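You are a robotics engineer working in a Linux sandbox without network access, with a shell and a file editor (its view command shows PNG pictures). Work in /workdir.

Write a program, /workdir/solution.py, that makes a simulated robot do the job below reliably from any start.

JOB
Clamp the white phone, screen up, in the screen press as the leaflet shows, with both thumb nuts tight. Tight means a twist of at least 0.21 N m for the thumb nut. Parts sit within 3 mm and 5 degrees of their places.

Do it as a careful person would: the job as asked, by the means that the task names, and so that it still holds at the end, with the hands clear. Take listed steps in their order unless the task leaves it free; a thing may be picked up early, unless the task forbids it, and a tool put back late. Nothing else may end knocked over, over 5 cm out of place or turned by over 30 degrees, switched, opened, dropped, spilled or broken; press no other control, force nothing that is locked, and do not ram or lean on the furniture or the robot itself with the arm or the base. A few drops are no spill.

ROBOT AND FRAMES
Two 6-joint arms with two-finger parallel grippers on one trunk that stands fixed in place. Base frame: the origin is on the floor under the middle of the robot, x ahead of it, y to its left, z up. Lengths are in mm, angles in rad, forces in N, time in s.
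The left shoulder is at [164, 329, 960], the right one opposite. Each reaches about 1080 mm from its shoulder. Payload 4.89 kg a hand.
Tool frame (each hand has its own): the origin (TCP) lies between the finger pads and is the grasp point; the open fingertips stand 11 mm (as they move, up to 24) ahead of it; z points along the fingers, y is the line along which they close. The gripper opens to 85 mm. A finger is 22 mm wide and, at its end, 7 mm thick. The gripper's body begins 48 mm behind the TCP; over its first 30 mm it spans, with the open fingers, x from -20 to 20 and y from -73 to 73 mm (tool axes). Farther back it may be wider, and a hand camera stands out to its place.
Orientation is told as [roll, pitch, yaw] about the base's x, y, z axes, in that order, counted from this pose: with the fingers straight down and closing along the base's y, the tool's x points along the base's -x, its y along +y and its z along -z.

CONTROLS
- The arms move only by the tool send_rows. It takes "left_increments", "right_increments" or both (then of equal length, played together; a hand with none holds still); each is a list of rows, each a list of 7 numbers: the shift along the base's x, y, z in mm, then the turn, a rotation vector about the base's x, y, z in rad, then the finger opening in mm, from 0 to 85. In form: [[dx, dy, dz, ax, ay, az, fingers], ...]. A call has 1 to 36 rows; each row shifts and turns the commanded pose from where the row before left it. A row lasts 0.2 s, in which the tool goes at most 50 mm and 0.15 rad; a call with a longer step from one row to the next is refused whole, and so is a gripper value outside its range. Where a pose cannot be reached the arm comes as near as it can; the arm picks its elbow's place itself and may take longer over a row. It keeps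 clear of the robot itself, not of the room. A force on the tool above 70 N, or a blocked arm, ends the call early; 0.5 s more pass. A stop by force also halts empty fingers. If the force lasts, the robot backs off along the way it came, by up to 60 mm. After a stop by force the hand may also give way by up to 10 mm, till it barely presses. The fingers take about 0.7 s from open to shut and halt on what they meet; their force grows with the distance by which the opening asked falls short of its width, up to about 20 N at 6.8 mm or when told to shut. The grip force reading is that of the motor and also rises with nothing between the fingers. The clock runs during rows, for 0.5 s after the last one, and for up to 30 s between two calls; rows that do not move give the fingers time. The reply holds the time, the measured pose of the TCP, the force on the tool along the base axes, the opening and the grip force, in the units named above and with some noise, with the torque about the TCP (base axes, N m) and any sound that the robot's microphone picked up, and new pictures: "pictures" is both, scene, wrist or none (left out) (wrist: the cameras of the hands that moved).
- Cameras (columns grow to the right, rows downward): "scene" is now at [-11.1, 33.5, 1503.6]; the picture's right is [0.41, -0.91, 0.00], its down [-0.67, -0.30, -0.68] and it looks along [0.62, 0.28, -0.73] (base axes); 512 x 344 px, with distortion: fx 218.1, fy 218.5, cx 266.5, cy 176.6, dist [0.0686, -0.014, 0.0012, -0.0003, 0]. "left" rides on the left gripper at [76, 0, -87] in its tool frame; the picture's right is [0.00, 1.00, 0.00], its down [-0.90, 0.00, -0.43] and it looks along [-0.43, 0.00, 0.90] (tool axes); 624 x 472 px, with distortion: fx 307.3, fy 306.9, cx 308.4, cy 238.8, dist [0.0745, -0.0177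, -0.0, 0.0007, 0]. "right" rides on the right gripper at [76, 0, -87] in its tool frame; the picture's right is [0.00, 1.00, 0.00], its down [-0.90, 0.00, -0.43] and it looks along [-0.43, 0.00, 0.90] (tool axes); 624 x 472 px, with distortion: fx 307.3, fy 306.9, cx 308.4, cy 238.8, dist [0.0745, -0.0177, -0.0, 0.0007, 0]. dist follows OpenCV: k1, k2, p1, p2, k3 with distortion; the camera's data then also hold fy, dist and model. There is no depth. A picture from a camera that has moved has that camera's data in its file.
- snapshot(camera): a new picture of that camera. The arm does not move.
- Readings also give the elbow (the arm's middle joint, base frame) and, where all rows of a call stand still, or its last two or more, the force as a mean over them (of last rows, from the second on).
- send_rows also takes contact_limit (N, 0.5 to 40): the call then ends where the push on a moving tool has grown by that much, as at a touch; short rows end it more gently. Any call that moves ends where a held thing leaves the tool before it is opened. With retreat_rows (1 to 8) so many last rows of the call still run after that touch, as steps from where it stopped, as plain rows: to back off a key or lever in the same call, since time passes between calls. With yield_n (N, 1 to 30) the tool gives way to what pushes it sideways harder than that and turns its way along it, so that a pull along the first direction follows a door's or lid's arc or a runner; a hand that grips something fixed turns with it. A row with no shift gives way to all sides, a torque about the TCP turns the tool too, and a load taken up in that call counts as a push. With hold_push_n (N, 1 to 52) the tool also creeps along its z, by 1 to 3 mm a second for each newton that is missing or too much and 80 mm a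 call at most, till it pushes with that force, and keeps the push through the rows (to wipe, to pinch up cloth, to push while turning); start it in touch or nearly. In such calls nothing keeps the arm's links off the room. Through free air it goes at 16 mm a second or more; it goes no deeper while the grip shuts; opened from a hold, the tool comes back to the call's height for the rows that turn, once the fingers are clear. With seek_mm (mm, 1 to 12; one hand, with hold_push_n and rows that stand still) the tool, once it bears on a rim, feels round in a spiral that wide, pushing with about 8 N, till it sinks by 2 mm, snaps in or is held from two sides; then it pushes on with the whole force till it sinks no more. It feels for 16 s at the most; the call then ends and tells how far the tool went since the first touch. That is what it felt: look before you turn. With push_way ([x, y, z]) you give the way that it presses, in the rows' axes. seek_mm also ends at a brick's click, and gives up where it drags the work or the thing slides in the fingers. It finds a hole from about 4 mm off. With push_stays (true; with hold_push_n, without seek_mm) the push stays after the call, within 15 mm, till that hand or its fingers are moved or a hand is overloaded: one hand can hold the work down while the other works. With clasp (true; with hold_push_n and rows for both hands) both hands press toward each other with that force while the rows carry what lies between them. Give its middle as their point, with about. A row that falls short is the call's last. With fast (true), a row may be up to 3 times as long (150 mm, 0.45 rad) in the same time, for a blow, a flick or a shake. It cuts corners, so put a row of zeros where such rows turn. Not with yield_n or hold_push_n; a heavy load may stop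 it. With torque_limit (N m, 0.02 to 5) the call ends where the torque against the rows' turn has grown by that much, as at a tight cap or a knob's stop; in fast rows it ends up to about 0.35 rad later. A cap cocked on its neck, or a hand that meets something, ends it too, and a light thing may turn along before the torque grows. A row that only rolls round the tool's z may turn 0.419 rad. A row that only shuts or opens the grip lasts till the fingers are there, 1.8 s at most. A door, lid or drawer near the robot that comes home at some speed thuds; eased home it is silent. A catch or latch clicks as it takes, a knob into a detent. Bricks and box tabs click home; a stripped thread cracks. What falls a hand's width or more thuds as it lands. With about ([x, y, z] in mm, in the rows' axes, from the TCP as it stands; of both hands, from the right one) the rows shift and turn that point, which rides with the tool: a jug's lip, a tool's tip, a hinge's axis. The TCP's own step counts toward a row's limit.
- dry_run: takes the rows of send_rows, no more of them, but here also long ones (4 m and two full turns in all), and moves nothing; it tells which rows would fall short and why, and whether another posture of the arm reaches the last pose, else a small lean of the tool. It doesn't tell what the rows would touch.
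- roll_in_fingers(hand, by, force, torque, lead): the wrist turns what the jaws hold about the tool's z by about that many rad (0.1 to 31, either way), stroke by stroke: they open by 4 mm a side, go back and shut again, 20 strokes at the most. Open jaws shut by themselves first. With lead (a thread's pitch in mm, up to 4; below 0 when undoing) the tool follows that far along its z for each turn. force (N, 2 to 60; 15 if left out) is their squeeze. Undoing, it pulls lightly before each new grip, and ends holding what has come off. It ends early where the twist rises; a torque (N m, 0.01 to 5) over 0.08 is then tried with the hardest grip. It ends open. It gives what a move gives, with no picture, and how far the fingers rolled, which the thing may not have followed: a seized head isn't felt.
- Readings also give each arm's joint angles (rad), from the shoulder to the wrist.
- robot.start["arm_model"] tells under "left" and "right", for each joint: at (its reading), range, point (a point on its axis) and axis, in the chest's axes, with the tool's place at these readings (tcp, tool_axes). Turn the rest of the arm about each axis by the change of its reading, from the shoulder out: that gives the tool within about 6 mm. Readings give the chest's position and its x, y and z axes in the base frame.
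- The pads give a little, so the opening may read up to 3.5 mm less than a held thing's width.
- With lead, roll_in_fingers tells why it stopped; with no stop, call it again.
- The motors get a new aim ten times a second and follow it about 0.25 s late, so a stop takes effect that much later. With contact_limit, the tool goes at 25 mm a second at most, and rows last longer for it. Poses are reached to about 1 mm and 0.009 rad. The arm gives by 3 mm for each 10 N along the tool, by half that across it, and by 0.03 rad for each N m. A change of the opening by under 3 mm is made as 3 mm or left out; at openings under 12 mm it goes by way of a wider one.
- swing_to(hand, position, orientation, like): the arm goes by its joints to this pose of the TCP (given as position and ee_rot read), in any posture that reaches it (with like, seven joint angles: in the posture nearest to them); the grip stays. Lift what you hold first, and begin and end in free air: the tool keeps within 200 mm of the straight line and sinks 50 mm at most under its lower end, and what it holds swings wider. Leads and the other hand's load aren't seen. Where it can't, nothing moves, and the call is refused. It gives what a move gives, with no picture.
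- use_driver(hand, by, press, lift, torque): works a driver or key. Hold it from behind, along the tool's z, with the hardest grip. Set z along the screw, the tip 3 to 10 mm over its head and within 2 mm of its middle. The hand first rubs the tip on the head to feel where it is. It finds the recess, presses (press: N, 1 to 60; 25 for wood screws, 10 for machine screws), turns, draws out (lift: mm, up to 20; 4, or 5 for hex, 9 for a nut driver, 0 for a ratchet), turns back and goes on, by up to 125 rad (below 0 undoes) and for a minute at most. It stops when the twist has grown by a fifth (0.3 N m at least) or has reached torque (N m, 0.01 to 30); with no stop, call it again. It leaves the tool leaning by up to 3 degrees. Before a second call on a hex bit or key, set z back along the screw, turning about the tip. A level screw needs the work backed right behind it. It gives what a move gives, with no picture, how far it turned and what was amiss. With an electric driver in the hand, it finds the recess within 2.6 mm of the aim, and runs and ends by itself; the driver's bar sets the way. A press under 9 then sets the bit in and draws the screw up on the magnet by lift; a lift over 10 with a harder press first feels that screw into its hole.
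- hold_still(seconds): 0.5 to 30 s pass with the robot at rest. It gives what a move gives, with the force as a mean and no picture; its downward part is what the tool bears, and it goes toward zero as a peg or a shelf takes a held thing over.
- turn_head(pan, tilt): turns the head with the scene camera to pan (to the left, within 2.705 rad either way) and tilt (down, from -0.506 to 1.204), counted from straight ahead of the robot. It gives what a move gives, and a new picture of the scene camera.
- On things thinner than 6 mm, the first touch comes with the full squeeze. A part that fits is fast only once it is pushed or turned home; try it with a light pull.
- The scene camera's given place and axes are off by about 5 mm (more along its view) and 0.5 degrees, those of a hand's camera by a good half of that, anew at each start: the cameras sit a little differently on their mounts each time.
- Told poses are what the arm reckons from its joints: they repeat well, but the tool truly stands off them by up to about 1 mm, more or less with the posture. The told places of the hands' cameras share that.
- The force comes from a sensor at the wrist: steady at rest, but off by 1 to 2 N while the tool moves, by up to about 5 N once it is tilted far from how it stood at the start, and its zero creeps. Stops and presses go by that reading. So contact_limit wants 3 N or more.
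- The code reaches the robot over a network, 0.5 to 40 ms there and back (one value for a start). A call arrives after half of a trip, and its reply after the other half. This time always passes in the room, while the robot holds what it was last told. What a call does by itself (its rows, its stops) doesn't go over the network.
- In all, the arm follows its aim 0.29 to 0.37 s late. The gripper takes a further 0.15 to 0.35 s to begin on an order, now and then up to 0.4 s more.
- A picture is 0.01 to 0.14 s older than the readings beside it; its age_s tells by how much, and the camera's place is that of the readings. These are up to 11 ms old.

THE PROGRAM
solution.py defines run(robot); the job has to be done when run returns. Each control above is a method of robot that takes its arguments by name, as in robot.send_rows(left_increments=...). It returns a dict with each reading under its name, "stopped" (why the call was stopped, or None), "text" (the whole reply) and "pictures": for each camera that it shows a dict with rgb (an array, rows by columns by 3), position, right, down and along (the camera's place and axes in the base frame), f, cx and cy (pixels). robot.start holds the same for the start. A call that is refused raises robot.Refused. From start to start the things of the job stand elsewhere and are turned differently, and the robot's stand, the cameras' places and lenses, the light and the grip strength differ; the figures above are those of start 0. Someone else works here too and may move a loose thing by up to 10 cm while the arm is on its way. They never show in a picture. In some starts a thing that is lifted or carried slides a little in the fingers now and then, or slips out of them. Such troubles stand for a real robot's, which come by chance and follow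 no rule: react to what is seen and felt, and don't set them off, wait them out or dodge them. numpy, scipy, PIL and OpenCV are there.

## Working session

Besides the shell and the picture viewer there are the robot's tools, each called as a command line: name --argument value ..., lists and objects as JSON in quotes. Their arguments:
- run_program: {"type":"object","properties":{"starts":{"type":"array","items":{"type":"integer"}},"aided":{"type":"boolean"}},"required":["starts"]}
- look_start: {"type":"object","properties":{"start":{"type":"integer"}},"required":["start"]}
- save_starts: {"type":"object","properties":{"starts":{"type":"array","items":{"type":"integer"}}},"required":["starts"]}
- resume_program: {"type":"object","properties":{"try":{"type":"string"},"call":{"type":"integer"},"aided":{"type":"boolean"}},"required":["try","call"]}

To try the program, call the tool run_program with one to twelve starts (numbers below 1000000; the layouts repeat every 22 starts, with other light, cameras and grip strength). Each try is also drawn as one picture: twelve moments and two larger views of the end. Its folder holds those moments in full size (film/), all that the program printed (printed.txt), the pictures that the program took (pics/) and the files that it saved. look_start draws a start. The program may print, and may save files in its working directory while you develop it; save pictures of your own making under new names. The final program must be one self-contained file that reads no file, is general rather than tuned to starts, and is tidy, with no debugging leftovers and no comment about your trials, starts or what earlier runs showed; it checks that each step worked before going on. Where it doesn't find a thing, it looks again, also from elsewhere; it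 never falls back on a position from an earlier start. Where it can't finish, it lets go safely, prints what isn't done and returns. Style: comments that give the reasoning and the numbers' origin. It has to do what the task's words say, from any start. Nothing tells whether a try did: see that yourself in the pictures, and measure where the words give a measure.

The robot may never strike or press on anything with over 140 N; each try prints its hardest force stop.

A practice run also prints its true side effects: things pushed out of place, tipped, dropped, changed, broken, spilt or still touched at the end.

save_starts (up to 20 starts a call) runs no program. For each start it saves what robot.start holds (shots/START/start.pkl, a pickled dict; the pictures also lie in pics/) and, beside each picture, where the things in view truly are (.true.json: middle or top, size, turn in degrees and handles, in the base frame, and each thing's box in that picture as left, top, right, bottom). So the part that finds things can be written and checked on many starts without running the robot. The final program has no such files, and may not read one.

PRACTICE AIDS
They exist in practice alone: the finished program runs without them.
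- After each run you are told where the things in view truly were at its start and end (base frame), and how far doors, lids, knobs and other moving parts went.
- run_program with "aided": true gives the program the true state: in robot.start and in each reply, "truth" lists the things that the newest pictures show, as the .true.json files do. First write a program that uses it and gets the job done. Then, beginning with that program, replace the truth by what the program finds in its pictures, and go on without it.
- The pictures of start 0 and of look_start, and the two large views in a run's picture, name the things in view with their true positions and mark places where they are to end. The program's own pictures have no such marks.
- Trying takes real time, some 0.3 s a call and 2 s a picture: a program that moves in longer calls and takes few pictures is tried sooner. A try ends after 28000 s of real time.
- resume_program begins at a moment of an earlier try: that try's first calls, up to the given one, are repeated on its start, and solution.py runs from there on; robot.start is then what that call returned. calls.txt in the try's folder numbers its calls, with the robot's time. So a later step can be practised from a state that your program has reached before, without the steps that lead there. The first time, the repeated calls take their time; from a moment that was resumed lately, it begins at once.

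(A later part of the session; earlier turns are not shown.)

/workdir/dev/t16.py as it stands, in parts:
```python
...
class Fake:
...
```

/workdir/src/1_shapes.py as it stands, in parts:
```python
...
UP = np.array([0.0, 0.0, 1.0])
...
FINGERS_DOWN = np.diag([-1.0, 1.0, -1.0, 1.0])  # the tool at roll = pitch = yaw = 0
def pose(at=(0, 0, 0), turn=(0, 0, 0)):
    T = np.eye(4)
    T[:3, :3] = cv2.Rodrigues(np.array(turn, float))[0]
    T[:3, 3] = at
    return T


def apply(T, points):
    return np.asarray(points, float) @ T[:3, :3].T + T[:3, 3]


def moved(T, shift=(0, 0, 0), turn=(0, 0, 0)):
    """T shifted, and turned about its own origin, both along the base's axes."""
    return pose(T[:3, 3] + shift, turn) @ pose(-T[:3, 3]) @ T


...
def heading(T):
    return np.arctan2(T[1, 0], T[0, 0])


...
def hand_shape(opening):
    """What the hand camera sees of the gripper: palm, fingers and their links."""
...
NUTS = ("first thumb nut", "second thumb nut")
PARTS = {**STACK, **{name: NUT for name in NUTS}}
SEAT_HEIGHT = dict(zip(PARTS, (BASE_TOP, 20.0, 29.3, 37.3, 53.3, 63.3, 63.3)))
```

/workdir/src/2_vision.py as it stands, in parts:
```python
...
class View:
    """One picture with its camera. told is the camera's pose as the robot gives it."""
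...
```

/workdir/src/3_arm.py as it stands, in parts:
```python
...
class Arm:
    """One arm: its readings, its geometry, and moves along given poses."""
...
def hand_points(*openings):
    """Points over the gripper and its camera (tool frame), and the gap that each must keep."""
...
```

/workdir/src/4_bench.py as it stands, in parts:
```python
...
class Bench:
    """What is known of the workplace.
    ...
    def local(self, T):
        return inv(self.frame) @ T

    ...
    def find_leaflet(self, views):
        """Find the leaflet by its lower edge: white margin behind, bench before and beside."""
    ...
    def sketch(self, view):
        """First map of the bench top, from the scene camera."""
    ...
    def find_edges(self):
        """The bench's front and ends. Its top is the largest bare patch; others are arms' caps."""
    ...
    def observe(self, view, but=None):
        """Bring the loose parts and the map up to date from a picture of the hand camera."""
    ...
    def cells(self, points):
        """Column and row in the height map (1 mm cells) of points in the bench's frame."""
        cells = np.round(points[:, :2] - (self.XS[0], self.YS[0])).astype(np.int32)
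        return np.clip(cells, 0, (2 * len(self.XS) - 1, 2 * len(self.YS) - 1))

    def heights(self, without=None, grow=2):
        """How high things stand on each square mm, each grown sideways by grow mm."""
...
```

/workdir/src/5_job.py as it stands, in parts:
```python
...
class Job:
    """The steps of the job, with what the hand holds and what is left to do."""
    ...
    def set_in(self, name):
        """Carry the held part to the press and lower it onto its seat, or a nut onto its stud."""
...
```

```bash
cd /workdir; cat dev/t30.py; cat dev/lib.py; cat dev/show2.py; cat src/4_bench.py; ls runs/034_start75/pics | sed -n 1,400p | tr '\n' ' '
```

```text
"""offline: the whole sequence of moves on each recorded bench; argv: gap [moved]"""
import sys; ARGS=sys.argv[1:]; sys.argv=['x']
exec(open('/workdir/dev/t16.py').read())
from multiprocessing import Pool
WALL_GAP=float(ARGS[0])
def make(f):
    d=pickle.load(open(f,'rb')); h=d.pop('hand'); j=Job(Fake(_st,h)); j.arm=Arm(j.robot,h); j.bench=b=Bench(d['frame']); vars(b).update(d)
    T=b.frame@pose((0,-200,260),np.pi/2*UP)@FINGERS_DOWN; j.robot.T=T@FINGERS_DOWN; j.arm.T=j.arm.aim=T
    j.last_look=lambda name,views: j.bench.loose[name]; j.measure_held=lambda v:None; j.picture=lambda:None
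    def lu(name,turned,height):
        goal=moved(j.seat(name,turned),(height-SEAT_HEIGHT[name])*UP)@inv(j.in_hand); j.arm.follow([goal]); return goal
    j.line_up=lu
    return j
def fit_part(j,name):
    b=j.bench; sh=PARTS[name]; s=''
    for k in range(5):
        try:
            T=b.loose[name]; j.look_at(T[:3,3],260 if sh is BAR else 220)
            g=j.choose_grasp(grasps(sh)+(askew_grasps(sh) if tilt(T)>5*DEGREE else []),T,b.heights(name))
            if g is None: j.nudge(name); s+='N'; continue
            j.robot.block=g.width; j.pick(name,g,[])
            if g.exact: j.set_in(name); j.robot.block=0; b.seated[name]=b.loose.pop(name); return s+f'{g.cost:.1f}'
            j.put_aside(); j.robot.block=0; s+=f'R{g.cost:.0f}>'
        except (Setback,Failure) as e:
            s+=f'[{e}]'; j.held=None; j.robot.block=0; break
    b.loose.pop(name,None); b.seated[name]=j.seat(name); return s+'FAIL'
def one(f):
    j=make(f); out=[]
    for name in PARTS:
        if name not in j.bench.loose: out.append('-'); j.bench.seated[name]=j.seat(name); continue
        out.append(fit_part(j,name))
    for n in NUTS: j.take_nut(n,SEAT_HEIGHT[n]); j.look_at(j.seat(n)[:3,3],220,0,0.45)
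    m=min(j.bench.sideroom(j.arm.stance(T)[1])-49 for T in j.robot.trace)
    return f.split('/')[-1][:-4],int(f[:-4].split('start')[1])%22,' | '.join(out),round(float(m),1)
if len(ARGS)==1:
    cv2.setNumThreads(1); fs={}
    for f in sorted(glob.glob('/workdir/dev/benches/*.pkl')): fs[int(f[:-4].split('start')[1])%22]=f
    with Pool(2) as p:
        for o in p.imap(one,[fs[k] for k in sorted(fs)]): print(*o,flush=True)
import pickle,time,json,glob,sys,re
exec(''.join(open(f).read() for f in sorted(glob.glob('/workdir/src/[1-5]_*.py'))))
np.set_printoptions(precision=2,suppress=True,linewidth=200)
def S(T): return f'{T[:3,3]} {np.degrees(Rotation.from_matrix(T[:3,:3]).as_euler("xyz"))}'
def P(p,e): return pose(p,Rotation.from_euler('xyz',np.radians(e)).as_rotvec())
def nums(s): return [np.array(x.split(),float) for x in re.findall(r'\[([-0-9. e]+)\]',s)]
_st=pickle.load(open('/workdir/shots/0/start.pkl','rb'))
MOUNT=inv(P(_st['left_position'],np.degrees(_st['left_ee_rot']))@FINGERS_DOWN)@View(_st['pictures']['left']).told
class Run:
    def __init__(s,d):
        s.name=d; s.d=d='/workdir/runs/'+d; s.log=open(d+'/log.txt').read().split('\n')
        s.hand=[l for l in s.log if 'find_press' in l][0].split()[3]
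        v=nums([l for l in s.log if 'measure_press press' in l][0]); s.frame=P(v[0],v[1]); s.cam=P(v[-2],v[-1]); s.leaflet=s.frame@P(v[2],v[3])
        s.snaps=[int(l.split()[0]) for l in open(d+'/calls.txt') if l.strip().endswith('snapshot')]
        fs=sorted(glob.glob(f'{d}/pics/*_{s.hand}.png'),key=lambda f:int(f.split('/')[-1].split('_')[0]))[1:]
        s.files=dict(zip(s.snaps,fs)); s.states={}
        try: s.states=pickle.load(open(d+'/states.pkl','rb'))
        except FileNotFoundError:
            st=pickle.load(open(f'/workdir/shots/{d.split("start")[-1]}/start.pkl','rb')); h=s.hand
            s.mount=inv(P(st[h+'_position'],np.degrees(st[h+'_ee_rot']))@FINGERS_DOWN)@View(st['pictures'][h]).told
        else: last=s.states[max(s.states)]; s.frame,s.cam=last['frame'],last['cam']
    def view(s,n,opening=85):
        f=s.files[n]; p=json.load(open(f[:-3]+'json')); p['rgb']=cv2.imread(f)[:,:,::-1]
        v=View(p); v.T=v.told@s.cam; v.n=n
        if s.states: v.st=s.states[n]; v.tool,v.opening=v.st['tool'],v.st['opening']
        else: v.tool,v.opening=v.told@inv(s.mount),opening
        v.hand=[(hand_shape(v.opening),v.tool)]; return v
def draw(v,things=(),edges=(),z=2,crop=None):
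    im=cv2.resize(v.rgb[:,:,::-1].astype(np.uint8),None,fx=z,fy=z,interpolation=cv2.INTER_CUBIC)
    def dot(p,c): cv2.circle(im,tuple(int(round(a)) for a in (np.array(p)+.5)*z-.5),1 if z>1.5 else 0,c,-1)
    for sh,T in things:
        for so in sh.solids:
            r=outline(v,so,T,step=5)
            if r and (so.traced or sh is PRESS): [dot(p,(255,255,255)) for p in r[1]]
    for e in edges:
        if e.count: [dot(p,(0,255,0) if w>0.2 else (0,0,255)) for p,w in zip(e.found,e.weight)]
    if crop: im=im[int(crop[1]*z):int(crop[3]*z),int(crop[0]*z):int(crop[2]*z)].copy()
    cv2.putText(im,str(v.n),(5,20),0,0.6,(0,255,255),2); return im
def save(ims,cols=3):
    ims=list(ims)
    while len(ims)%cols: ims.append(ims[0]*0)
    cv2.imwrite('/workdir/view/a.png',np.vstack([np.hstack(ims[i:i+cols]) for i in range(0,len(ims),cols)]))
import sys,glob,cv2,numpy as np,json
ims=[]
for a in sys.argv[1:]:
    run,ns=a.split(':'); d='/workdir/runs/'+run
    snaps=[int(l.split()[0]) for l in open(d+'/calls.txt') if l.strip().endswith('snapshot')]
    fs=[f for f in sorted(glob.glob(d+'/pics/*t.png'),key=lambda f:int(f.split('/')[-1].split('_')[0])) if '/000_' not in f]
    files=dict(zip(snaps,fs)); lo,hi=map(int,ns.split('-'))
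    for n in snaps:
        if lo<=n<=hi:
            im=cv2.resize(cv2.imread(files[n]),None,fx=.7,fy=.7); cv2.putText(im,str(n),(5,20),0,.6,(0,255,255),2); ims.append(im); j=json.load(open(files[n][:-3]+'json')); print(n,j['position'],j['along'])
while len(ims)%4: ims.append(ims[0]*0)
cv2.imwrite('/workdir/view/a.png',np.vstack([np.hstack(ims[i:i+4]) for i in range(0,len(ims),4)]))

# ------------------------------------------------------------------------------- bench

ALL_HEIGHTS = (0, 12, 25, 40, 55, 70)  # where a part can come to lie: bench, base, stack, studs


class Bench:
    """What is known of the workplace.

    frame is the press's pose: x along it to the right, y away from the robot, z = 0 on the
    bench top. The maps are laid out in that frame.
    """

    XS, YS = np.arange(-640.0, 640, 2), np.arange(-400.0, 440, 2)
    STRANGER_HEIGHT = 32  # taken for what is no part of the kit: the tray stands 28 mm high

    def __init__(self, frame):
        self.frame, self.leaflet = frame, None
        self.loose, self.seated = {}, {}  # poses by name; a part in neither has to be found
        self.cover = np.zeros((len(self.YS), len(self.XS)), np.int8)  # bare 1, covered -1
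        self.once_bare = np.zeros_like(self.cover, np.uint8)
        self.left = self.right = self.front = 0.0

    def fixtures(self):
        return [(PRESS, self.frame)] + ([] if self.leaflet is None else [(LEAFLET, self.leaflet)])

    def things(self, without=None):
        parts = {**self.loose, **self.seated}
        return self.fixtures() + [(PARTS[name], T) for name, T in parts.items() if name != without]

    def local(self, T):
        return inv(self.frame) @ T

    def note(self, name, T):
        """Keep where a part was found; None says that it was not."""
        self.loose.pop(name, None)
        if T is not None:
            self.loose[name] = T

    def find_leaflet(self, views):
        """Find the leaflet by its lower edge: white margin behind, bench before and beside."""
        def template(x, y):
            return ((np.abs(x) < 210) & (np.abs(y - 8) < 6),
                    (np.abs(x) < 245) & (np.abs(y) < 14) & ((y < -2) | (np.abs(x) > 216)))

        ys, total, seen = np.arange(0.0, 330, 2), 0, 0
        for view in views:
            uv, free = view.grid(self.frame, self.XS, ys, 0), view.uncovered([(PRESS, self.frame)])
            total = total + sample((view.likeness("grey") - view.likeness("table")) * free, uv)
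            seen = seen + sample(free, uv)
        peaks = matches(total / np.maximum(seen, 1), np.minimum(seen, 1), self.XS, ys, template,
                        250, np.arange(-30, 31, 1.5) * DEGREE)
        for _, x, y, angle in peaks:
            if abs(x) < 300 and y > PRESS.width / 2:  # it stands behind the press
                self.leaflet = self.frame @ pose((x, y, 0), angle * UP)
                return

    def sketch(self, view):
        """First map of the bench top, from the scene camera."""
        colours = sample(view.rgb, view.grid(self.frame, self.XS, self.YS, 0))
        hue, saturation, value = cv2.split(cv2.cvtColor(cv2.blur(colours, (3, 3)),
                                                        cv2.COLOR_RGB2HSV))
        low, high = HUES["table"]
        bare = (hue > low) & (hue < high) & (saturation > 0.25) & (value > 60)
        by_press = np.hypot(*np.meshgrid(self.XS, self.YS)) < 180
        bare &= np.abs(hue - np.median(hue[bare & by_press])) < 8  # the arms' caps are bluer
        self.cover[bare] = self.once_bare[bare] = 1
        self.find_edges()

    def find_edges(self):
        """The bench's front and ends. Its top is the largest bare patch; others are arms' caps."""
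        bare = cv2.morphologyEx((self.cover > 0).astype(np.uint8), cv2.MORPH_OPEN, np.ones((5, 5)))
        _, patches, sizes, _ = cv2.connectedComponentsWithStats(bare)
        top = patches == 1 + sizes[1:, cv2.CC_STAT_AREA].argmax()
        columns = [self.YS[column] for column in top.T[np.abs(self.XS) < 280] if column.any()]
        self.front = np.percentile([column[0] for column in columns], 30)
        self.left, self.right = (side * self.extent(top, side) for side in (-1, 1))

    def extent(self, top, side):
        """How far the top reaches to the left (-1) or right (1); very far if off the map.

        Only the hand camera marks cells as covered. Where it has not seen the end, the scene
        camera's figure has to do, less the 10 mm by which that may be too large.
        """
        top, cover, xs = top[:, ::side], self.cover[:, ::side], side * self.XS[::side]
        if top[:, -1].sum() > 12:
            return 2000
        rows = np.flatnonzero(top.any(1) & ~top[:, -1] & (self.YS < 110))
        last = len(xs) - 1 - top[rows, ::-1].argmax(1)
        rough = np.percentile(xs[last], 90)
        seen = (cover[rows, last + 1] < 0) & (np.abs(xs[last] - rough) < 20)
        return np.median(xs[last][seen]) if seen.sum() > 20 else rough - 10

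    def search(self, view, name, heights=(0,)):
        """The pose of a part that lies about level anywhere in a view, or None."""
        shape, others, best = PARTS[name], self.things(name), (0, None)
        beneath = [PRESS, *map(STACK.get, self.seated)] if any(heights) else []
        hiding = [thing for thing in others if thing[0] not in beneath]
        guesses = [T for T in spot(view, shape, self.frame, hiding, heights)
                   if self.may_hold(name, moved(T, 7 * UP))]
        if shape is PHONE:
            guesses = [T for T in guesses[:30] if darkness(view, T, hiding) < 0.4]
        elif shape is PLATE:
            guesses = [T for T in guesses[:30] if darkness(view, T, hiding) > 0.5]
        for guess in guesses[:1 + 2 * len(heights)]:
            tries = [(0, ANYHOW)] if any(heights) else []
            if abs(self.local(guess)[2, 3]) < 1:
                tries.append((0.08, LYING))  # lying flat on the bench is the likelier pose
            for bonus, spread in tries:
                fit = Fit([view], shape, guess, others, spread, FAR)
                if (fit.good and fit.share > 0.55 and fit.match + bonus > best[0]
                        and self.may_hold(name, fit.T)):
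                    best = (fit.match + bonus, fit.T)
        return best[1]

    def may_hold(self, name, T):
        """Whether a part can lie there: on the bench, not sunk into the stack, nor in the air."""
        shape, here = PARTS[name], self.local(T)
        x, y, z = apply(here, shape.middle)
        stack_top = SEAT_HEIGHT[list(STACK)[min(len(self.seated), 3)]]
        xs, ys, zs = apply(here, shape.underside()).T
        sunk = (np.abs(xs) < 60) & (np.abs(ys) < 24) & (zs < stack_top - 5)
        over_press = (np.abs(xs) < PRESS.length / 2) & (np.abs(ys) < PRESS.width / 2)
        return (self.left < x < self.right and y > self.front - 25 and -5 < z < 99
                and not sunk.any() and (over_press | (zs < self.STRANGER_HEIGHT)).any())

    def traces(self, view, name):
        """1 where a pixel looks like the part and nothing known does, -1 where it cannot be it."""
        stuff, alike = ANY_SIDE[PARTS[name].stuff]
        known = [thing for thing in [(GUIDES_AND_STUDS, self.frame), *self.things(name)]
                 if thing[0].stuff in alike]
        if self.leaflet is not None:  # its lowest 25 mm show no nut
            known.append((LEAFLET, self.leaflet @ pose((0, 12, 22) if name in NUTS else 0)))
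        free = view.uncovered(known, 2)
        # A part that fell is on the press or near it where the bench was once bare; this leaves
        # out other things of its colour, such as the tray and the cloth.
        ground = cv2.erode(cv2.dilate(self.once_bare, np.ones((21, 21))), np.ones((29, 29)))
        ground[:, np.abs(self.XS) > 450] = 0
        pixels = np.argwhere(free >= 0)[:, ::-1]
        for height in (0, self.STRANGER_HEIGHT):
            cells = (view.on_plane(pixels, self.frame, height) - (self.XS[0], self.YS[0])) / 2
            free *= sample(ground, cells.reshape(*free.shape, 2))
        like = view.likeness(stuff)
        behind = np.maximum(view.likeness("table"), view.likeness("blue"))  # these hide nothing
        return like * free - (1 - like) * np.maximum(behind, 0.3) * view.uncovered([])

    def glimpse(self, views, name):
        """A level pose at the largest trace of a part in these views, or None."""
        best = (6 * PARTS[name].length, None)  # square mm: less than it shows even edge on
        for view in views:
            traces = cv2.morphologyEx((self.traces(view, name) > 0.5).astype(np.uint8),
                                      cv2.MORPH_OPEN, np.ones((5, 5)))
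            _, _, sizes, middles = cv2.connectedComponentsWithStats(traces)
            for pixels, uv in zip(sizes[1:, cv2.CC_STAT_AREA], middles[1:]):
                T = self.frame @ pose((*view.on_plane(uv, self.frame, 25)[0], 20))
                area = pixels * (apply(inv(view.T), T[:3, 3])[2] / view.lens[0, 0]) ** 2
                if area > best[0]:
                    best = (area, T)
        return best[1]

    def triangulate(self, views, name, guess):
        """The pose of a part that may lie anyhow near a guess, from several sides; or None."""
        shape, others = PARTS[name], self.things(name)
        silhouettes = Silhouettes(views, [self.traces(view, name) for view in views], shape)
        rolls = [(0, 1.7), (1.5, np.pi)] if shape is NUT else [(-1.6, 1.6)] * 2
        tumbled = [silhouettes.best(self.frame, self.local(guess)[:2, 3], roll) for roll in rolls]
        level = [self.search(view, name, ALL_HEIGHTS) for view in views]
        fits = [Fit(views, NUT_FROM_BELOW if shape is NUT and T[2, 2] < 0 else shape, T, others,
                    ANYHOW / 3) for T in (guess, *tumbled, *level) if T is not None]
        T = max(tumbled, key=silhouettes.sums)
        fits = [fit for fit in fits if fit.good and self.may_hold(name, fit.T) and (
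            fit.match > 0.75 or silhouettes.sums(fit.T)[0] > 0.85 * silhouettes.sums(T)[0])]
        if fits:
            return max(fits, key=lambda fit: fit.match + 0.2 * fit.share).T
        return T if silhouettes.filled(T) > 0.5 and self.may_hold(name, T) else None

    def observe(self, view, but=None):
        """Bring the loose parts and the map up to date from a picture of the hand camera."""
        for name, T in list(self.loose.items()):
            if name != but and norm(T[:3, 3] - view.T[:3, 3]) < 420:
                shape, others = PARTS[name], self.things(name)
                fit = Fit([view], shape, T, others, LYING, NEAR)
                if (fit.share > 0.4 and fit.match < 0.45
                        or shape is PLATE and darkness(view, T, others) < 0.3):
                    del self.loose[name]
                elif fit.share > 0.55 and fit.good:
                    self.loose[name] = fit.T
        found = {}
        for name in PARTS:
            if name != but and name not in self.loose and name not in self.seated:
                T = self.search(view, name)
                if T is not None:
                    self.loose[name] = found[name] = T
        uv = view.grid(self.frame, self.XS, self.YS, 0)
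        x, y, z = self.local(view.T)[:3, 3]
        steep = np.hypot(*np.meshgrid(self.XS - x, self.YS - y)) < 1.3 * z
        in_view, beside_parts, seen = (
            steep & (sample(view.uncovered(things, grow=5), uv) > 0.99)
            for things in ([], [(PARTS[name], T) for name, T in self.loose.items()], self.things()))
        self.cover[in_view & ~beside_parts & (self.cover < 0)] = 0  # a known part covered it
        self.cover[seen] = np.where(sample(view.likeness("table"), uv) > 0.3, 1, -1)[seen]
        self.once_bare[self.cover > 0] = 1
        for shape, T in self.fixtures() + [(PARTS[name], T) for name, T in found.items()]:
            cv2.fillConvexPoly(self.once_bare, self.plan(shape, T) // 2, 1)

    def plan(self, shape, T):
        return cv2.convexHull(self.cells(apply(self.local(T), shape.corners)))

    def cells(self, points):
        """Column and row in the height map (1 mm cells) of points in the bench's frame."""
        cells = np.round(points[:, :2] - (self.XS[0], self.YS[0])).astype(np.int32)
        return np.clip(cells, 0, (2 * len(self.XS) - 1, 2 * len(self.YS) - 1))

    def heights(self, without=None, grow=2):
        """How high things stand on each square mm, each grown sideways by grow mm."""
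        covered = (self.cover < 0) & (self.YS[:, None] > self.front + 12)
        covered = cv2.resize(covered.astype(np.uint8), None, fx=2, fy=2,
                             interpolation=cv2.INTER_NEAREST)
        for shape, T in self.things():
            cv2.fillConvexPoly(covered, self.plan(shape, T), 0)
            cv2.polylines(covered, [self.plan(shape, T)], True, 0, 9)
        covered = cv2.morphologyEx(covered, cv2.MORPH_OPEN, np.ones((9, 9)))  # specks, shadows
        ground = covered.astype(np.float32) * self.STRANGER_HEIGHT
        for shape, T in self.things(without):
            own = inv(T) @ self.frame
            for solid in shape.solids:
                cells = self.cells(apply(self.local(T), solid.corners))
                (c0, r0), (c1, r1) = cells.min(0), cells.max(0) + 1
                x, y = np.meshgrid(np.arange(c0, c1) + self.XS[0], np.arange(r0, r1) + self.YS[0])
                sky = apply(own, np.dstack([x, y, np.full(x.shape, 500)]))
                patch = ground[r0:r1, c0:c1]
                np.maximum(patch, 500 - solid.entry(sky, -own[:3, 2]), out=patch)
        for column, row in self.cells(np.array([(-STUD_X, 0), (STUD_X, 0)])):
            patch = ground[row - 6:row + 7, column - 6:column + 7]  # as wide as the hand's
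            np.maximum(patch, STUD_TOP, out=patch)  # points lie apart, so that none misses it
        return cv2.dilate(ground, np.ones((2 * grow + 1,) * 2, np.uint8))

    def headroom(self, ground, T, points, gaps=0):
        """By how much points that ride with T could sink before one of them loses its gap."""
        here = apply(self.local(T), points)
        columns, rows = self.cells(here).T
        return (here[:, 2] - ground[rows, columns] - gaps).min()

    def sideroom(self, points):
        """How far points stay within the bench's ends, beyond which a wall may stand."""
        x = apply(inv(self.frame), points)[..., 0]
        return min(np.min(x) - self.left, self.right - np.max(x))

000_left.json 000_left.png 000_right.json 000_right.png 000_scene.json 000_scene.png 004_right.json 004_right.png 007_right.json 007_right.png 010_right.json 010_right.png 012_right.json 012_right.png 015_right.json 015_right.png 017_right.json 017_right.png 020_right.json 020_right.png 023_right.json 023_right.png 025_right.json 025_right.png 028_right.json 028_right.png 035_right.json 035_right.png 038_right.json 038_right.png 040_right.json 040_right.png 049_right.json 049_right.png 051_right.json 051_right.png 054_right.json 054_right.png 062_right.json 062_right.png 070_right.json 070_right.png 073_right.json 073_right.png 077_right.json 077_right.png 081_right.json 081_right.png 089_right.json 089_right.png 091_right.json 091_right.png 097_right.json 097_right.png 105_right.json 105_right.png 107_right.json 107_right.png 110_right.json 110_right.png 117_right.json 117_right.png 120_right.json 120_right.png 123_right.json 123_right.png 133_right.json 133_right.png 135_right.json 135_right.png 138_right.json 138_right.png 145_right.json 145_right.png 152_right.json 152_right.png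 155_right.json 155_right.png 158_right.json 158_right.png 161_right.json 161_right.png 167_right.json 167_right.png 169_right.json 169_right.png 174_right.json 174_right.png 181_right.json 181_right.png 184_right.json 184_right.png 186_right.json 186_right.png 193_right.json 193_right.png 196_right.json 196_right.png 199_right.json 199_right.png 206_right.json 206_right.png 209_right.json 209_right.png 211_right.json 211_right.png 215_right.json 215_right.png 217_right.json 217_right.png 221_right.json 221_right.png 223_right.json 223_right.png 232_right.json 232_right.png 240_right.json 240_right.png 242_right.json 242_right.png 250_right.json 250_right.png 252_right.json 252_right.png 255_right.json 255_right.png 263_right.json 263_right.png 275_right.json 275_right.png 290_right.json 290_right.png 292_right.json 292_right.png 294_right.json 294_right.png 300_right.json 300_right.png 308_right.json 308_right.png 310_right.json 310_right.png 317_right.json 317_right.png 325_right.json 325_right.png 327_right.json 327_right.png 331_right.json 331_right.png 333_right.json 333_right.png 339_right.json 339_right.png 341_right.json 341_right.png 346_right.json 346_right.png 356_right.json 356_right.png 368_right.json 368_right.png 380_right.json 380_right.png 518_right.json 518_right.png 
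```

```bash
cd /workdir; cat dev/t16.py | head -60; cat dev/t29.py; ls dev/benches; python3 dev/show2.py 034_start75:262-290
```

```text
sys_argv=__import__('sys').argv; __import__('sys').argv=['x']
exec(open('/workdir/dev/t15.py').read())
class Fake:
    class Refused(Exception): pass
    def __init__(s,start,hand):
        s.start=start; s.h=hand; s.T=P(start[hand+'_position'],np.degrees(start[hand+'_ee_rot'])); s.trace=[]; s.block=0
    def send_rows(s,**k):
        for r in k[s.h+'_increments']:
            assert norm(r[:3])<=50 and norm(r[3:6])<=0.15 and 0<=r[6]<=85,r
            s.T=moved(s.T,r[:3],r[3:6]); s.trace.append(s.T@FINGERS_DOWN)
        h=s.h
        return {'stopped':None,h+'_position':s.T[:3,3],h+'_ee_rot':Rotation.from_matrix(s.T[:3,:3]).as_euler('xyz'),h+'_opening':max(r[6],s.block),h+'_force':[0]*3,h+'_ft_torque':[0]*3}
def job_at(run,n):
    r=Run(run); j=Job(Fake(_st,r.hand)); j.arm=Arm(j.robot,r.hand); j.bench=bench_at(r,n); j.r=r
    j.robot.T=r.states[n]['tool']@FINGERS_DOWN; j.arm.T=j.arm.aim=r.states[n]['tool']
    j.last_look=lambda name,views: j.bench.loose[name]; j.measure_held=lambda v:None; j.picture=lambda:None
    return j
def act(j,name):
    b=j.bench; T=b.loose[name]; sh=PARTS[name]; t=time.time()
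    g=j.choose_grasp(grasps(sh)+(askew_grasps(sh) if tilt(T)>5*DEGREE else []),T,b.heights(name))
    print(name,'at',S(b.local(T)))
    if g:
        print('  grasp',round(g.cost,1),g.exact,g.askew,round(g.width,1),S(g.T@FINGERS_DOWN),'tool',S(b.local(T@g.T)@FINGERS_DOWN))
        j.robot.block=g.width; j.pick(name,g,[]); j.put_aside(); j.robot.block=0; j.arm.set_fingers(85); print('  laid',S(b.local(b.loose[name])),'stance',np.degrees(j.arm.stance(j.arm.T)[0][3:]).round())
    else:
        try: j.nudge(name); print('  pushed to',S(b.local(b.loose[name])),'tool',S(b.local(j.arm.T)@FINGERS_DOWN))
        except Setback as e: print('  ',e)
    print('   t',round(time.time()-t,1))
if len(sys_argv)>1:
  for run,n in (('017_start17',19),('017_start21',19),('017_start6',51)):
    j=job_at(run,n); act(j,'green pad')
    if run!='017_start6': act(j,'green pad')
  j=job_at('017_start6',51); b=j.bench
  for p,e in (((0,-57,21),(45,0,0)),((0,57,21),(-45,0,0)),((0,-48,26),(62,0,0)),((0,0,26.5),(29,0,0)),((0,0,26.5),(-29,0,0)),((10,0,27),(0,-13,0)),((0,-20,41),(0,0,4))):
    b.loose['green pad']=b.frame@P(p,e); act(j,'green pad')
  for p,e in (((-90,-90,15),(180,0,0)),((-90,-90,14.3),(90,0,30)),((-90,70,15),(180,0,0)),((-95,-30,27),(180,0,0)),((-95,-30,12),(0,0,0)),((95,30,26.3),(90,0,0))):
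    b.loose[NUTS[0]]=b.frame@P(p,e); act(j,NUTS[0])
  b.loose['bridge bar']=b.frame@P((0,-200,12),(90,0,0)); act(j,'bridge bar')
"""wall estimate, replayed"""
exec(open('/workdir/dev/lib.py').read())
from multiprocessing import Pool
def one(d):
    r=Run(d); l=[l for l in r.log if 'find_press' in l][0]; v=nums(l)
    f=sorted(glob.glob(r.d+'/pics/*_scene.png'))[0]; p=json.load(open(f[:-3]+'json')); p['rgb']=cv2.imread(f)[:,:,::-1]; sc=View(p)
    b=Bench(facing_away(spot(sc,PRESS,pose(BENCH_HEIGHT*UP),[],least=0.35)[0])); b.sketch(sc); out=[(b.left,b.right)]
    b.frame=r.states[r.snaps[1]]['frame']; b.leaflet=r.states[r.snaps[1]]['leaflet']; v=r.view(r.snaps[0]); v.T=v.told; b.observe(v); b.find_edges(); out.append((b.left,b.right,round(apply(b.frame,(b.right,-250,0))[1])))
    b.frame=r.frame; b.leaflet=r.leaflet; b.loose.clear()
    for k in r.snaps[:8]: b.observe(r.view(k))
    b.find_edges(); out.append((b.left,b.right,b.front,[round(apply(b.frame,(b.right,y,0))[1],1) for y in (0,-300)]))
    pickle.dump(dict(vars(b),hand=r.hand),open(f'/workdir/dev/benches/{d}.pkl','wb'))
    return d,int(d.split('start')[1])%22,out
import os; os.makedirs('/workdir/dev/benches',exist_ok=True)
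cv2.setNumThreads(1)
ds=[d.split('/')[-1] for d in sorted(glob.glob('/workdir/runs/0[23][09]_start*'))]
with Pool(2) as p:
    for o in p.imap(one,ds): print(str(o).replace('np.float64',''))
020_start22.pkl
020_start23.pkl
020_start24.pkl
020_start25.pkl
020_start26.pkl
020_start27.pkl
020_start28.pkl
020_start29.pkl
020_start39.pkl
020_start41.pkl
020_start42.pkl
020_start43.pkl
029_start147.pkl
029_start176.pkl
029_start26.pkl
029_start30.pkl
029_start31.pkl
029_start32.pkl
029_start33.pkl
029_start34.pkl
029_start35.pkl
029_start36.pkl
029_start38.pkl
029_start40.pkl
030_start100.pkl
030_start101.pkl
030_start102.pkl
030_start103.pkl
030_start104.pkl
030_start105.pkl
030_start106.pkl
030_start107.pkl
030_start108.pkl
030_start109.pkl
030_start110.pkl
030_start111.pkl
262 [889.3, -182.6, 838.0] [0.6281, 0.1716, -0.759]
269 [833.1, -159.5, 945.2] [0.5187, -0.0003, -0.855]
271 [839.7, -177.3, 886.8] [0.4208, 0.1084, -0.9007]
278 [840.2, -178.6, 860.6] [0.4135, 0.1115, -0.9037]
286 [731.0, -130.4, 951.6] [0.4325, 0.002, -0.9016]
288 [758.1, -241.2, 925.3] [0.1837, 0.6536, -0.7342]
```

View /workdir/view/a.png

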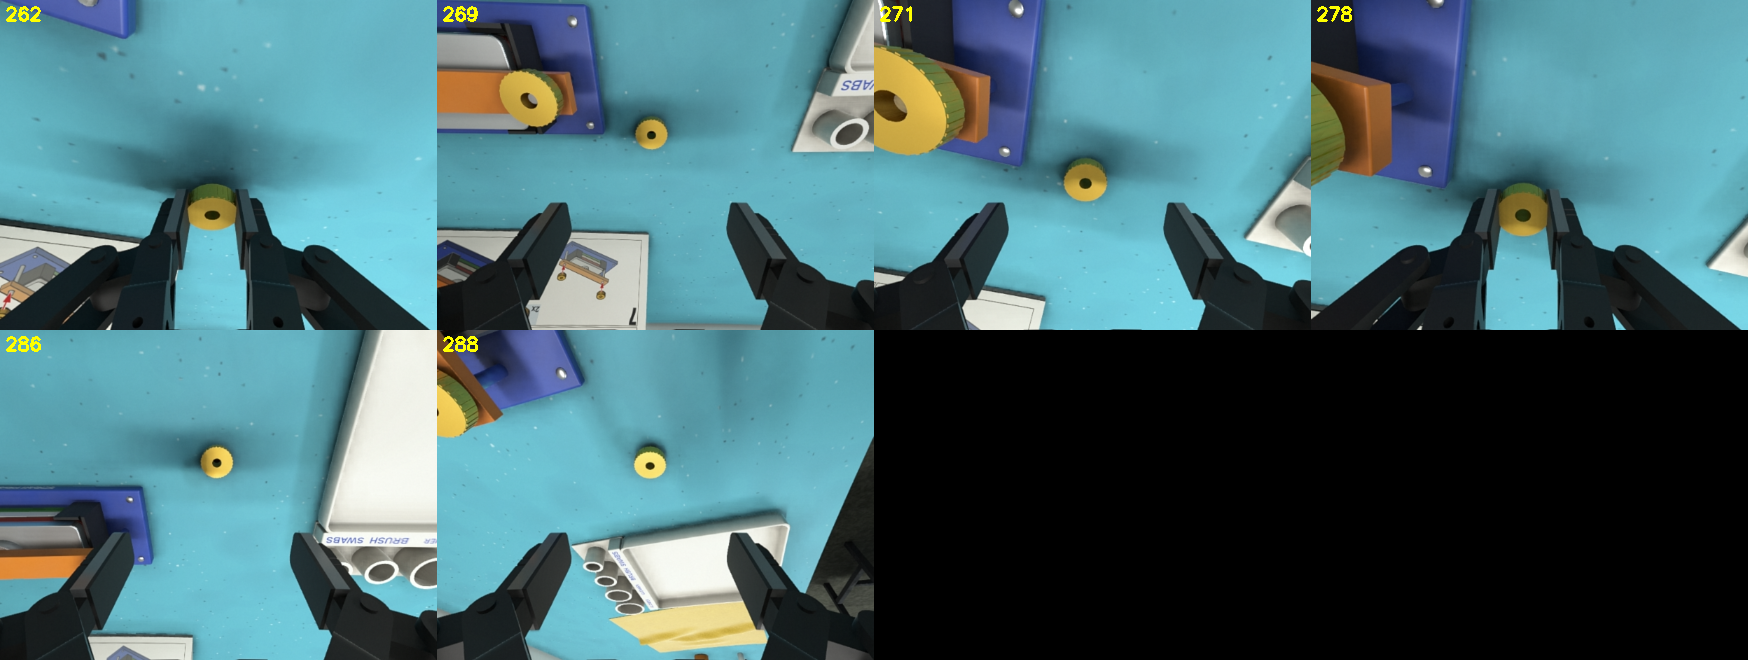

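```bash
cd /workdir; diff solution.py old/v21/solution.py && echo same; cat dev/t15.py | head -40; sed -n 1,80p src/2_vision.py
```

```text
same
exec(open('/workdir/dev/lib.py').read())
def bench_at(r,n):
    """rebuild the bench as it was at snapshot n"""
    st=r.states[n]; b=Bench(r.frame); b.leaflet=st['leaflet']
    f=sorted(glob.glob(r.d+'/pics/*_scene.png'))[0]; p=json.load(open(f[:-3]+'json')); p['rgb']=cv2.imread(f)[:,:,::-1]
    b.sketch(View(p)); b.left,b.right,b.front=st['edges']
    for k in r.snaps[:8]: b.observe(r.view(k))
    b.loose=dict(st['loose']); b.seated=dict(st['seated']); return b
if __name__=='__main__' and len(sys.argv)>3:
    r=Run(sys.argv[1]); name=[k for k in PARTS if k.startswith(sys.argv[2])][0]; ns=[int(a) for a in sys.argv[3:]]
    b=bench_at(r,ns[0]); vs=[r.view(n) for n in ns]
    t=time.time(); maps=[b.traces(v,name) for v in vs]; g=b.glimpse(vs,name); print(S(b.local(g)),time.time()-t)
    sil=Silhouettes(vs,maps,PARTS[name])
    for k in range(3):
        t=time.time(); T=sil.best(b.frame,b.local(g)[:2,3],(0,np.pi) if PARTS[name].round else (-1.6,1.6)); f=Fit(vs,PARTS[name],T,b.things(name),ANYHOW/5)
        print(S(b.local(T)),sil.sums(T),round(time.time()-t,1),'|',S(b.local(f.T)),f.share,f.match)
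    save([draw(v,[(PARTS[name],T)],z=1) for v in vs]+[cv2.cvtColor(((m+1)*127).astype(np.uint8),cv2.COLOR_GRAY2BGR) for m in maps],len(vs))

# ------------------------------------------------------------------------------ vision

# Hue ranges in degrees, wide enough for the cameras' colour casts.
HUES = {"red": (-15, 17), "orange": (19, 37), "yellow": (37, 66), "green": (82, 140),
        "table": (165, 204), "blue": (210, 268),
        "brass": (35, 140), "copper": (17, 90)}  # nut and bar with the sides that mirror the bench
# For a part's face: what the whole part looks like from any side, and what else looks so.
NEUTRALS = ("black", "grey", "neutral")
ANY_SIDE = {"green": ("green", ("yellow",)), "red": ("red", ()),
            "neutral": ("neutral", NEUTRALS), "grey": ("neutral", NEUTRALS),
            "orange": ("copper", ("yellow",)), "yellow": ("brass", ("yellow", "green"))}


class View:
    """One picture with its camera. told is the camera's pose as the robot gives it."""

    def __init__(self, picture):
        self.rgb = picture["rgb"].astype(np.float32)
        self.lens = np.array([[picture["f"], 0, picture["cx"]],
                              [0, picture.get("fy", picture["f"]), picture["cy"]], [0, 0, 1]])
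        self.dist = np.array(picture.get("dist", np.zeros(5)), float)
        axes = np.array([picture["right"], picture["down"], picture["along"]]).T
        self.told = pose(picture["position"], Rotation.from_matrix(axes).as_rotvec())
        self.T = self.told
        self.hand = []  # (shape, pose) of the gripper, where it is in the picture
        self.maps = {}

    def pixels(self, points):
        """Pixels of points in the camera's frame; the clips keep far ones from folding back."""
        x, y = np.clip(points[:, :2] / np.maximum(points[:, 2:], 1e-3), -3, 3).T
        k1, k2, p1, p2, k3 = self.dist
        r2 = np.minimum(x * x + y * y, 3.5)
        swell = 1 + r2 * (k1 + r2 * (k2 + r2 * k3))
        u = x * swell + 2 * p1 * x * y + p2 * (r2 + 2 * x * x)
        v = y * swell + 2 * p2 * x * y + p1 * (r2 + 2 * y * y)
        return np.stack([u, v], 1) * self.lens.diagonal()[:2] + self.lens[:2, 2]

    def project(self, T, points):
        return self.pixels(apply(inv(self.T) @ T, points))

    def rays(self, uv):
        flat = cv2.undistortPoints(np.asarray(uv, float).reshape(-1, 1, 2), self.lens, self.dist)
        return np.c_[flat.reshape(-1, 2), np.ones(len(flat))] @ self.T[:3, :3].T

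    def on_plane(self, uv, frame, z):
        """Where pixels lie on the plane at height z of a frame, in that frame."""
        eye, rays = apply(inv(frame), self.T[:3, 3]), self.rays(uv) @ frame[:3, :3]
        return (eye + rays * (z - eye[2]) / np.minimum(rays[:, 2:], -0.05))[:, :2]

    def grid(self, frame, xs, ys, z):
        """Pixels of a level grid in a frame, with rows along ys and columns along xs."""
        x, y = np.meshgrid(xs, ys)
        uv = self.project(frame, np.c_[x.ravel(), y.ravel(), np.full(x.size, z)])
        return uv.reshape(*x.shape, 2)

    def inside(self, uv, margin=0):
        size = np.array(self.rgb.shape[1::-1])
        return ((uv >= margin) & (uv <= size - 1 - margin)).all(-1)

    def likeness(self, stuff):
        """How much each pixel looks like that stuff, from 0 to 1."""
        if stuff not in self.maps:
            smooth = cv2.GaussianBlur(self.rgb, (0, 0), 0.7)
            hue, saturation, value = cv2.split(cv2.cvtColor(smooth, cv2.COLOR_RGB2HSV))
            chroma = saturation * value
            if stuff in HUES:
                low, high = HUES[stuff]
                beyond = np.abs((hue - (low + high) / 2 + 180) % 360 - 180) - (high - low) / 2
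                like = ramp(beyond, 3, -3) * ramp(saturation, 0.18, 0.32) * ramp(chroma, 10, 24)
            elif stuff == "black":
                like = ramp(value, 110, 70) * ramp(chroma, 36, 20)
            elif stuff == "grey":
                like = ramp(value, 55, 85) * ramp(saturation, 0.32, 0.2)
            else:  # neutral: the phone's screen is black, or white where it mirrors a lamp
                like = np.maximum(self.likeness("black"), ramp(saturation, 0.32, 0.2))
            self.maps[stuff] = like.astype(np.float32)
        return self.maps[stuff]

    def uncovered(self, things, grow=3):
```

View /workdir/runs/034_start75/film.png

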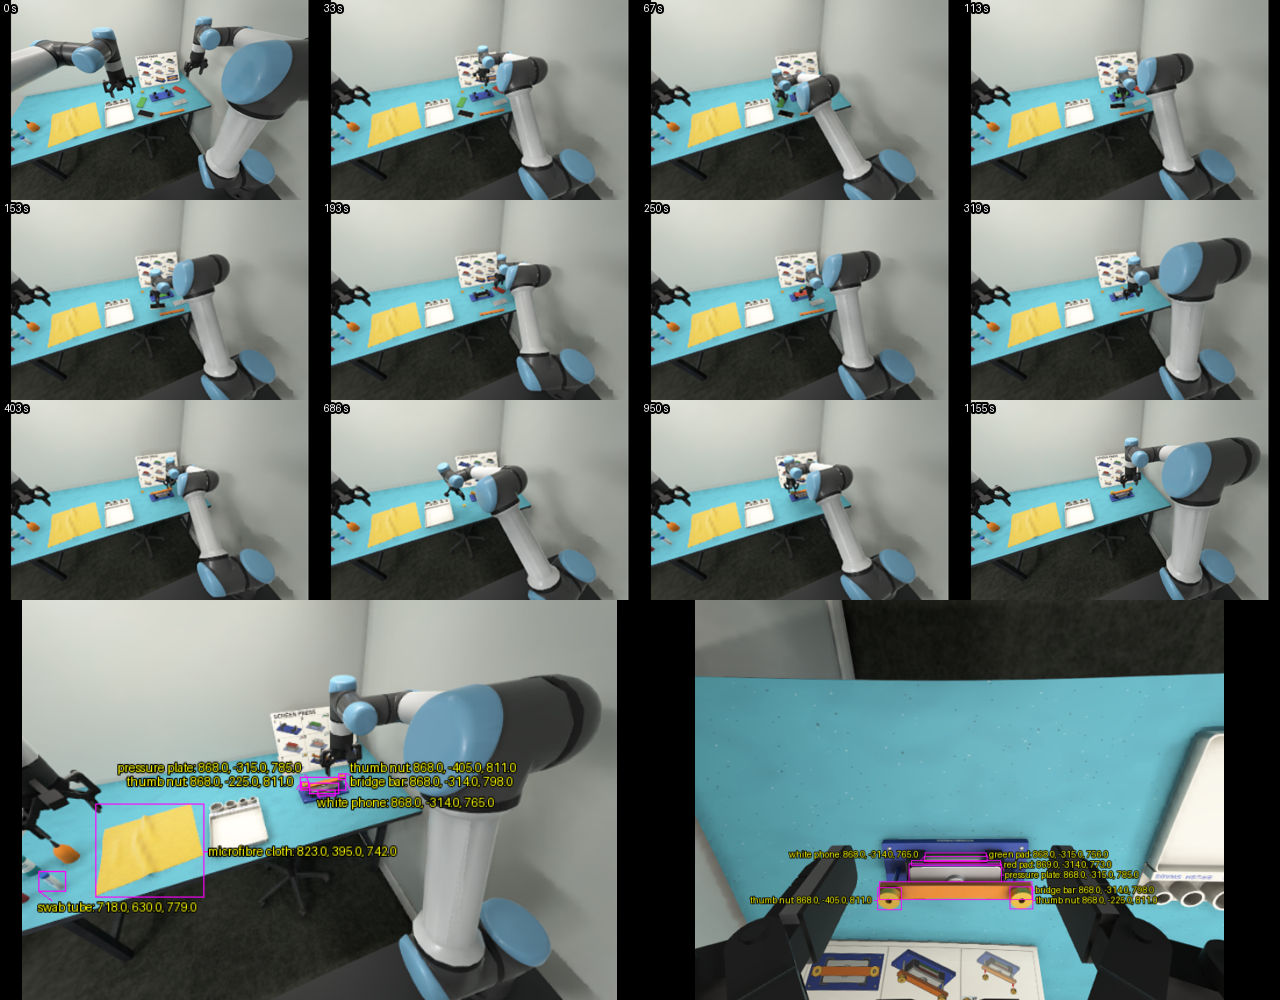

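```bash
cd /workdir; cat > dev/t32.py <<'EOF'
"""replay the move of call 279 in 034_start75"""
import sys; sys.argv=['x']
exec(open('/workdir/dev/t16.py').read())
d='/workdir/runs/034_start75'
snaps=[int(l.split()[0]) for l in open(d+'/calls.txt') if l.strip().endswith('snapshot')]
fs=[f for f in sorted(glob.glob(d+'/pics/*_right.png')) if '/000_' not in f]; files=dict(zip(snaps,fs))
def load(f):
    p=json.load(open(f[:-3]+'json')); p['rgb']=cv2.imread(f)[:,:,::-1]; return View(p)
def view(n,opening=85):
    v=load(files[n]); v.n=n; v.tool=v.told@inv(MOUNT); v.hand=[(hand_shape(opening),v.tool)]; return v
import os
if not os.path.exists('/workdir/dev/b75.pkl'):
    b=Bench(P((868,-315,740),(0,0,-90))); b.sketch(load(d+'/pics/000_scene.png'))
    vs=[view(n) for n in snaps[:8]]; b.find_leaflet(vs[:6])
    for v in vs: b.observe(v)
    b.find_edges(); b.loose.clear()
    for n in list(PARTS)[:6]: b.seated[n]=b.frame@pose((-90*(n in NUTS),0,SEAT_HEIGHT[n]))
    for n in (269,271): b.observe(view(n))
    pickle.dump(vars(b),open('/workdir/dev/b75.pkl','wb'))
b=Bench(np.eye(4)); vars(b).update(pickle.load(open('/workdir/dev/b75.pkl','rb')))
j=Job(Fake(_st,'right')); j.arm=Arm(j.robot,'right'); j.bench=b
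name=NUTS[1]; print({k:S(b.local(T)) for k,T in b.loose.items()},b.left,b.right,b.front)
v=view(278,28); T=v.tool; print('tool',S(b.local(T)@FINGERS_DOWN))
j.robot.T=T@FINGERS_DOWN; j.arm.T=j.arm.aim=T; j.arm.opening=28; j.arm.fingers=0; j.robot.block=28
nut=moved(b.loose.pop(name),7*UP); nut=pose(nut[:3,3],heading(T@FINGERS_DOWN)*UP)
j.held=name; j.in_hand=j.as_picked=inv(T)@nut; print('in hand',S(j.in_hand))
class Done(Exception): pass
def lu(*a): raise Done
j.line_up=lu
try: j.set_in(name)
except Done: pass
pts,gaps=hand_points(28); g0=b.heights(grow=0)
for i,T in enumerate(j.robot.trace,1):
    here=apply(b.local(T),pts); c,r=b.cells(here).T; h=here[:,2]-g0[r,c]
    print(i,S(b.local(T)@FINGERS_DOWN),'fingers',h[gaps<1].min().round(1),'body',h[gaps>1].min().round(1),pts[gaps>1][h[gaps>1].argmin()],here[gaps>1][h[gaps>1].argmin()])
EOF
python3 dev/t32.py
```

```text
{'second thumb nut': '[-153.51   46.24    0.19] [0.02 0.   0.  ]'} -2000 374.0 -274.0
tool [-155.57   46.27   33.53] [  0.23   0.13 104.7 ]
in hand [ 0.49 -2.1  26.34] [179.77   0.13 180.  ]
1 [-155.57   46.27   33.53] [  0.23   0.13 104.7 ] fingers 9.8 body 36.0 [ 15.  -45.  -14.4] [-108.19   43.22   47.78]
2 [-155.57   46.27   33.53] [  0.23   0.13 104.7 ] fingers 9.8 body 36.0 [ 15.  -45.  -14.4] [-108.19   43.22   47.78]
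3 [-158.67   35.89   50.74] [  0.23   0.13 104.7 ] fingers 27.0 body 53.2 [ 15.  -45.  -14.4] [-111.29   32.84   64.99]
4 [-161.76   25.51   67.95] [  0.23   0.13 104.7 ] fingers 44.2 body 82.1 [-15.  -45.  -14.4] [-122.     51.48   82.13]
5 [-167.55    4.71   67.95] [  0.23   0.13 104.7 ] fingers 44.2 body 37.4 [ 20. -73. -48.] [-91.7    4.04 115.7 ]
6 [-170.24   -5.7    58.78] [  0.23   0.13 104.7 ] fingers 35.1 body 28.3 [  7. -73. -48.] [-97.69   6.21 106.5 ]
7 [-172.92  -16.11   49.61] [  0.23   0.13 104.7 ] fingers 25.9 body 19.1 [  7. -73. -48.] [-100.38   -4.2    97.33]
8 [-177.89  -36.95   49.61] [  0.23   0.13 104.7 ] fingers 25.9 body 63.8 [-15.  -45.  -14.4] [-138.12  -10.98   63.8 ]
9 [-182.45  -57.81   49.59] [  0.23   0.13 104.7 ] fingers 25.9 body 63.8 [-15.  -45.  -14.4] [-142.68  -31.83   63.77]
10 [-184.53  -68.24   41.47] [  0.23   0.13 104.7 ] fingers 17.8 body 55.7 [-15.  -45.  -14.4] [-144.76  -42.27   55.65]
11 [-186.6   -78.67   33.34] [  0.23   0.13 104.7 ] fingers 9.6 body 47.5 [-15.  -45.  -14.4] [-146.83  -52.7    47.53]
12 [-190.35  -99.54   33.34] [  0.23   0.13 104.7 ] fingers 9.6 body 47.5 [-15.  -45.  -14.4] [-150.58  -73.57   47.53]
13 [-192.07 -109.97   33.34] [  0.23   0.13 104.7 ] fingers 9.6 body 47.5 [-15.  -45.  -14.4] [-152.3   -84.     47.53]
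14 [-172.33 -105.77   33.34] [  0.22   0.11 108.82] fingers 9.6 body 47.5 [-15.  -45.  -14.4] [-134.54  -77.01   47.54]
15 [-152.59 -102.13   33.34] [  0.21   0.1  112.95] fingers 9.6 body 47.6 [-15.  -45.  -14.4] [-116.96  -70.73   47.55]
16 [-132.85  -99.03   33.34] [  0.2    0.1  117.07] fingers 9.7 body 47.6 [-15.  -45.  -14.4] [-99.57 -65.15  47.56]
17 [-113.13  -96.49   33.34] [  0.19   0.09 121.19] fingers 9.7 body 47.6 [-15.  -45.  -14.4] [-82.38 -60.31  47.57]
18 [-93.45 -94.49  33.34] [  0.18   0.09 125.32] fingers 9.7 body 47.6 [-15.  -45.  -14.4] [-65.38 -56.19  47.57]
19 [-73.82 -93.03  33.34] [  0.18   0.09 129.44] fingers 9.7 body 47.6 [-15.  -45.  -14.4] [-48.58 -52.81  47.58]
20 [-54.26 -92.1   33.34] [  0.17   0.09 133.56] fingers 9.7 body 36.0 [-20. -73. -48.] [-15.09 -27.15  81.09]
21 [-34.77 -91.71  34.46] [  0.17   0.1  137.68] fingers 10.8 body 37.1 [-20. -73. -48.] [ -0.38 -24.11  82.2 ]
22 [-15.38 -91.85  34.46] [  0.17   0.1  141.81] fingers 10.8 body 36.9 [-15.  -45.  -14.4] [  0.66 -47.16  48.7 ]
23 [  3.9  -92.51  34.47] [  0.18   0.11 145.93] fingers 10.8 body 36.9 [-15.  -45.  -14.4] [ 16.68 -46.78  48.7 ]
24 [ 23.05 -93.68  34.48] [  0.18   0.11 150.05] fingers 10.8 body 36.9 [-15.  -45.  -14.4] [ 32.52 -47.15  48.71]
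25 [ 42.07 -95.37  34.5 ] [  0.19   0.12 154.18] fingers 10.8 body 37.1 [-20. -73. -48.] [ 55.85 -20.76  82.21]
26 [ 60.94 -97.56  34.52] [  0.21   0.12 158.3 ] fingers 10.8 body 41.2 [-20. -73. -48.] [ 69.32 -22.14  82.21]
27 [  79.65 -100.25   34.52] [  0.22   0.13 162.42] fingers 10.8 body 48.7 [-15.  -45.  -14.4] [ 78.93 -52.75  48.71]
28 [  88.94 -101.77   45.34] [  0.23   0.13 164.49] fingers 21.6 body 59.5 [-15.  -45.  -14.4] [ 86.51 -54.34  59.52]
29 [ 89.23 -85.13  46.81] [  0.23   0.13 164.49] fingers 23.1 body 31.3 [-20. -73. -48.] [89.43 -9.23 94.47]
30 [ 89.32 -76.8   62.81] [  0.23   0.13 164.49] fingers 39.1 body 36.5 [-20. -73. -48.] [ 89.52  -0.9  110.47]
31 [ 89.4  -68.48  78.81] [  0.23   0.13 164.49] fingers 43.3 body 52.5 [-20.   -59.73 -48.  ] [ 86.06  -5.36 126.53]
32 [ 89.43 -60.15  88.92] [  0.23   0.13 164.49] fingers 53.4 body 62.6 [-20.   -59.73 -48.  ] [ 86.09   2.97 136.63]
33 [ 89.46 -51.81  99.02] [  0.23   0.13 164.49] fingers 63.5 body 39.2 [-15.  -45.  -14.4] [ 87.03  -4.38 113.21]
34 [ 89.4  -35.14 111.34] [  0.23   0.13 164.49] fingers 29.4 body 51.6 [-15.   -34.67 -14.4 ] [ 84.21   2.34 125.57]
35 [ 89.23 -18.46 111.34] [  0.23   0.13 164.49] fingers 13.6 body 51.6 [  0.   -24.33 -14.4 ] [ 95.72   5.05 125.64]
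36 [ 88.94  -1.77 111.34] [  0.23   0.13 164.49] fingers 24.5 body 62.6 [-15.   14.  -14.4] [ 70.72 -11.19 125.77]
37 [ 88.94  -1.77 111.34] [  0.23   0.13 164.49] fingers 24.5 body 62.6 [-15.   14.  -14.4] [ 70.72 -11.19 125.77]
38 [ 88.94  -1.77 111.34] [  0.23   0.13 164.49] fingers 24.5 body 62.6 [-15.   14.  -14.4] [ 70.72 -11.19 125.77]
39 [ 88.94  -1.77 111.34] [  0.23   0.13 164.49] fingers 24.5 body 62.6 [-15.   14.  -14.4] [ 70.72 -11.19 125.77]
40 [ 88.94  -1.77 111.34] [  0.23   0.13 164.49] fingers 24.5 body 62.6 [-15.   14.  -14.4] [ 70.72 -11.19 125.77]
41 [ 88.94  -1.77 111.34] [  0.23   0.13 164.49] fingers 24.5 body 62.6 [-15.   14.  -14.4] [ 70.72 -11.19 125.77]
```

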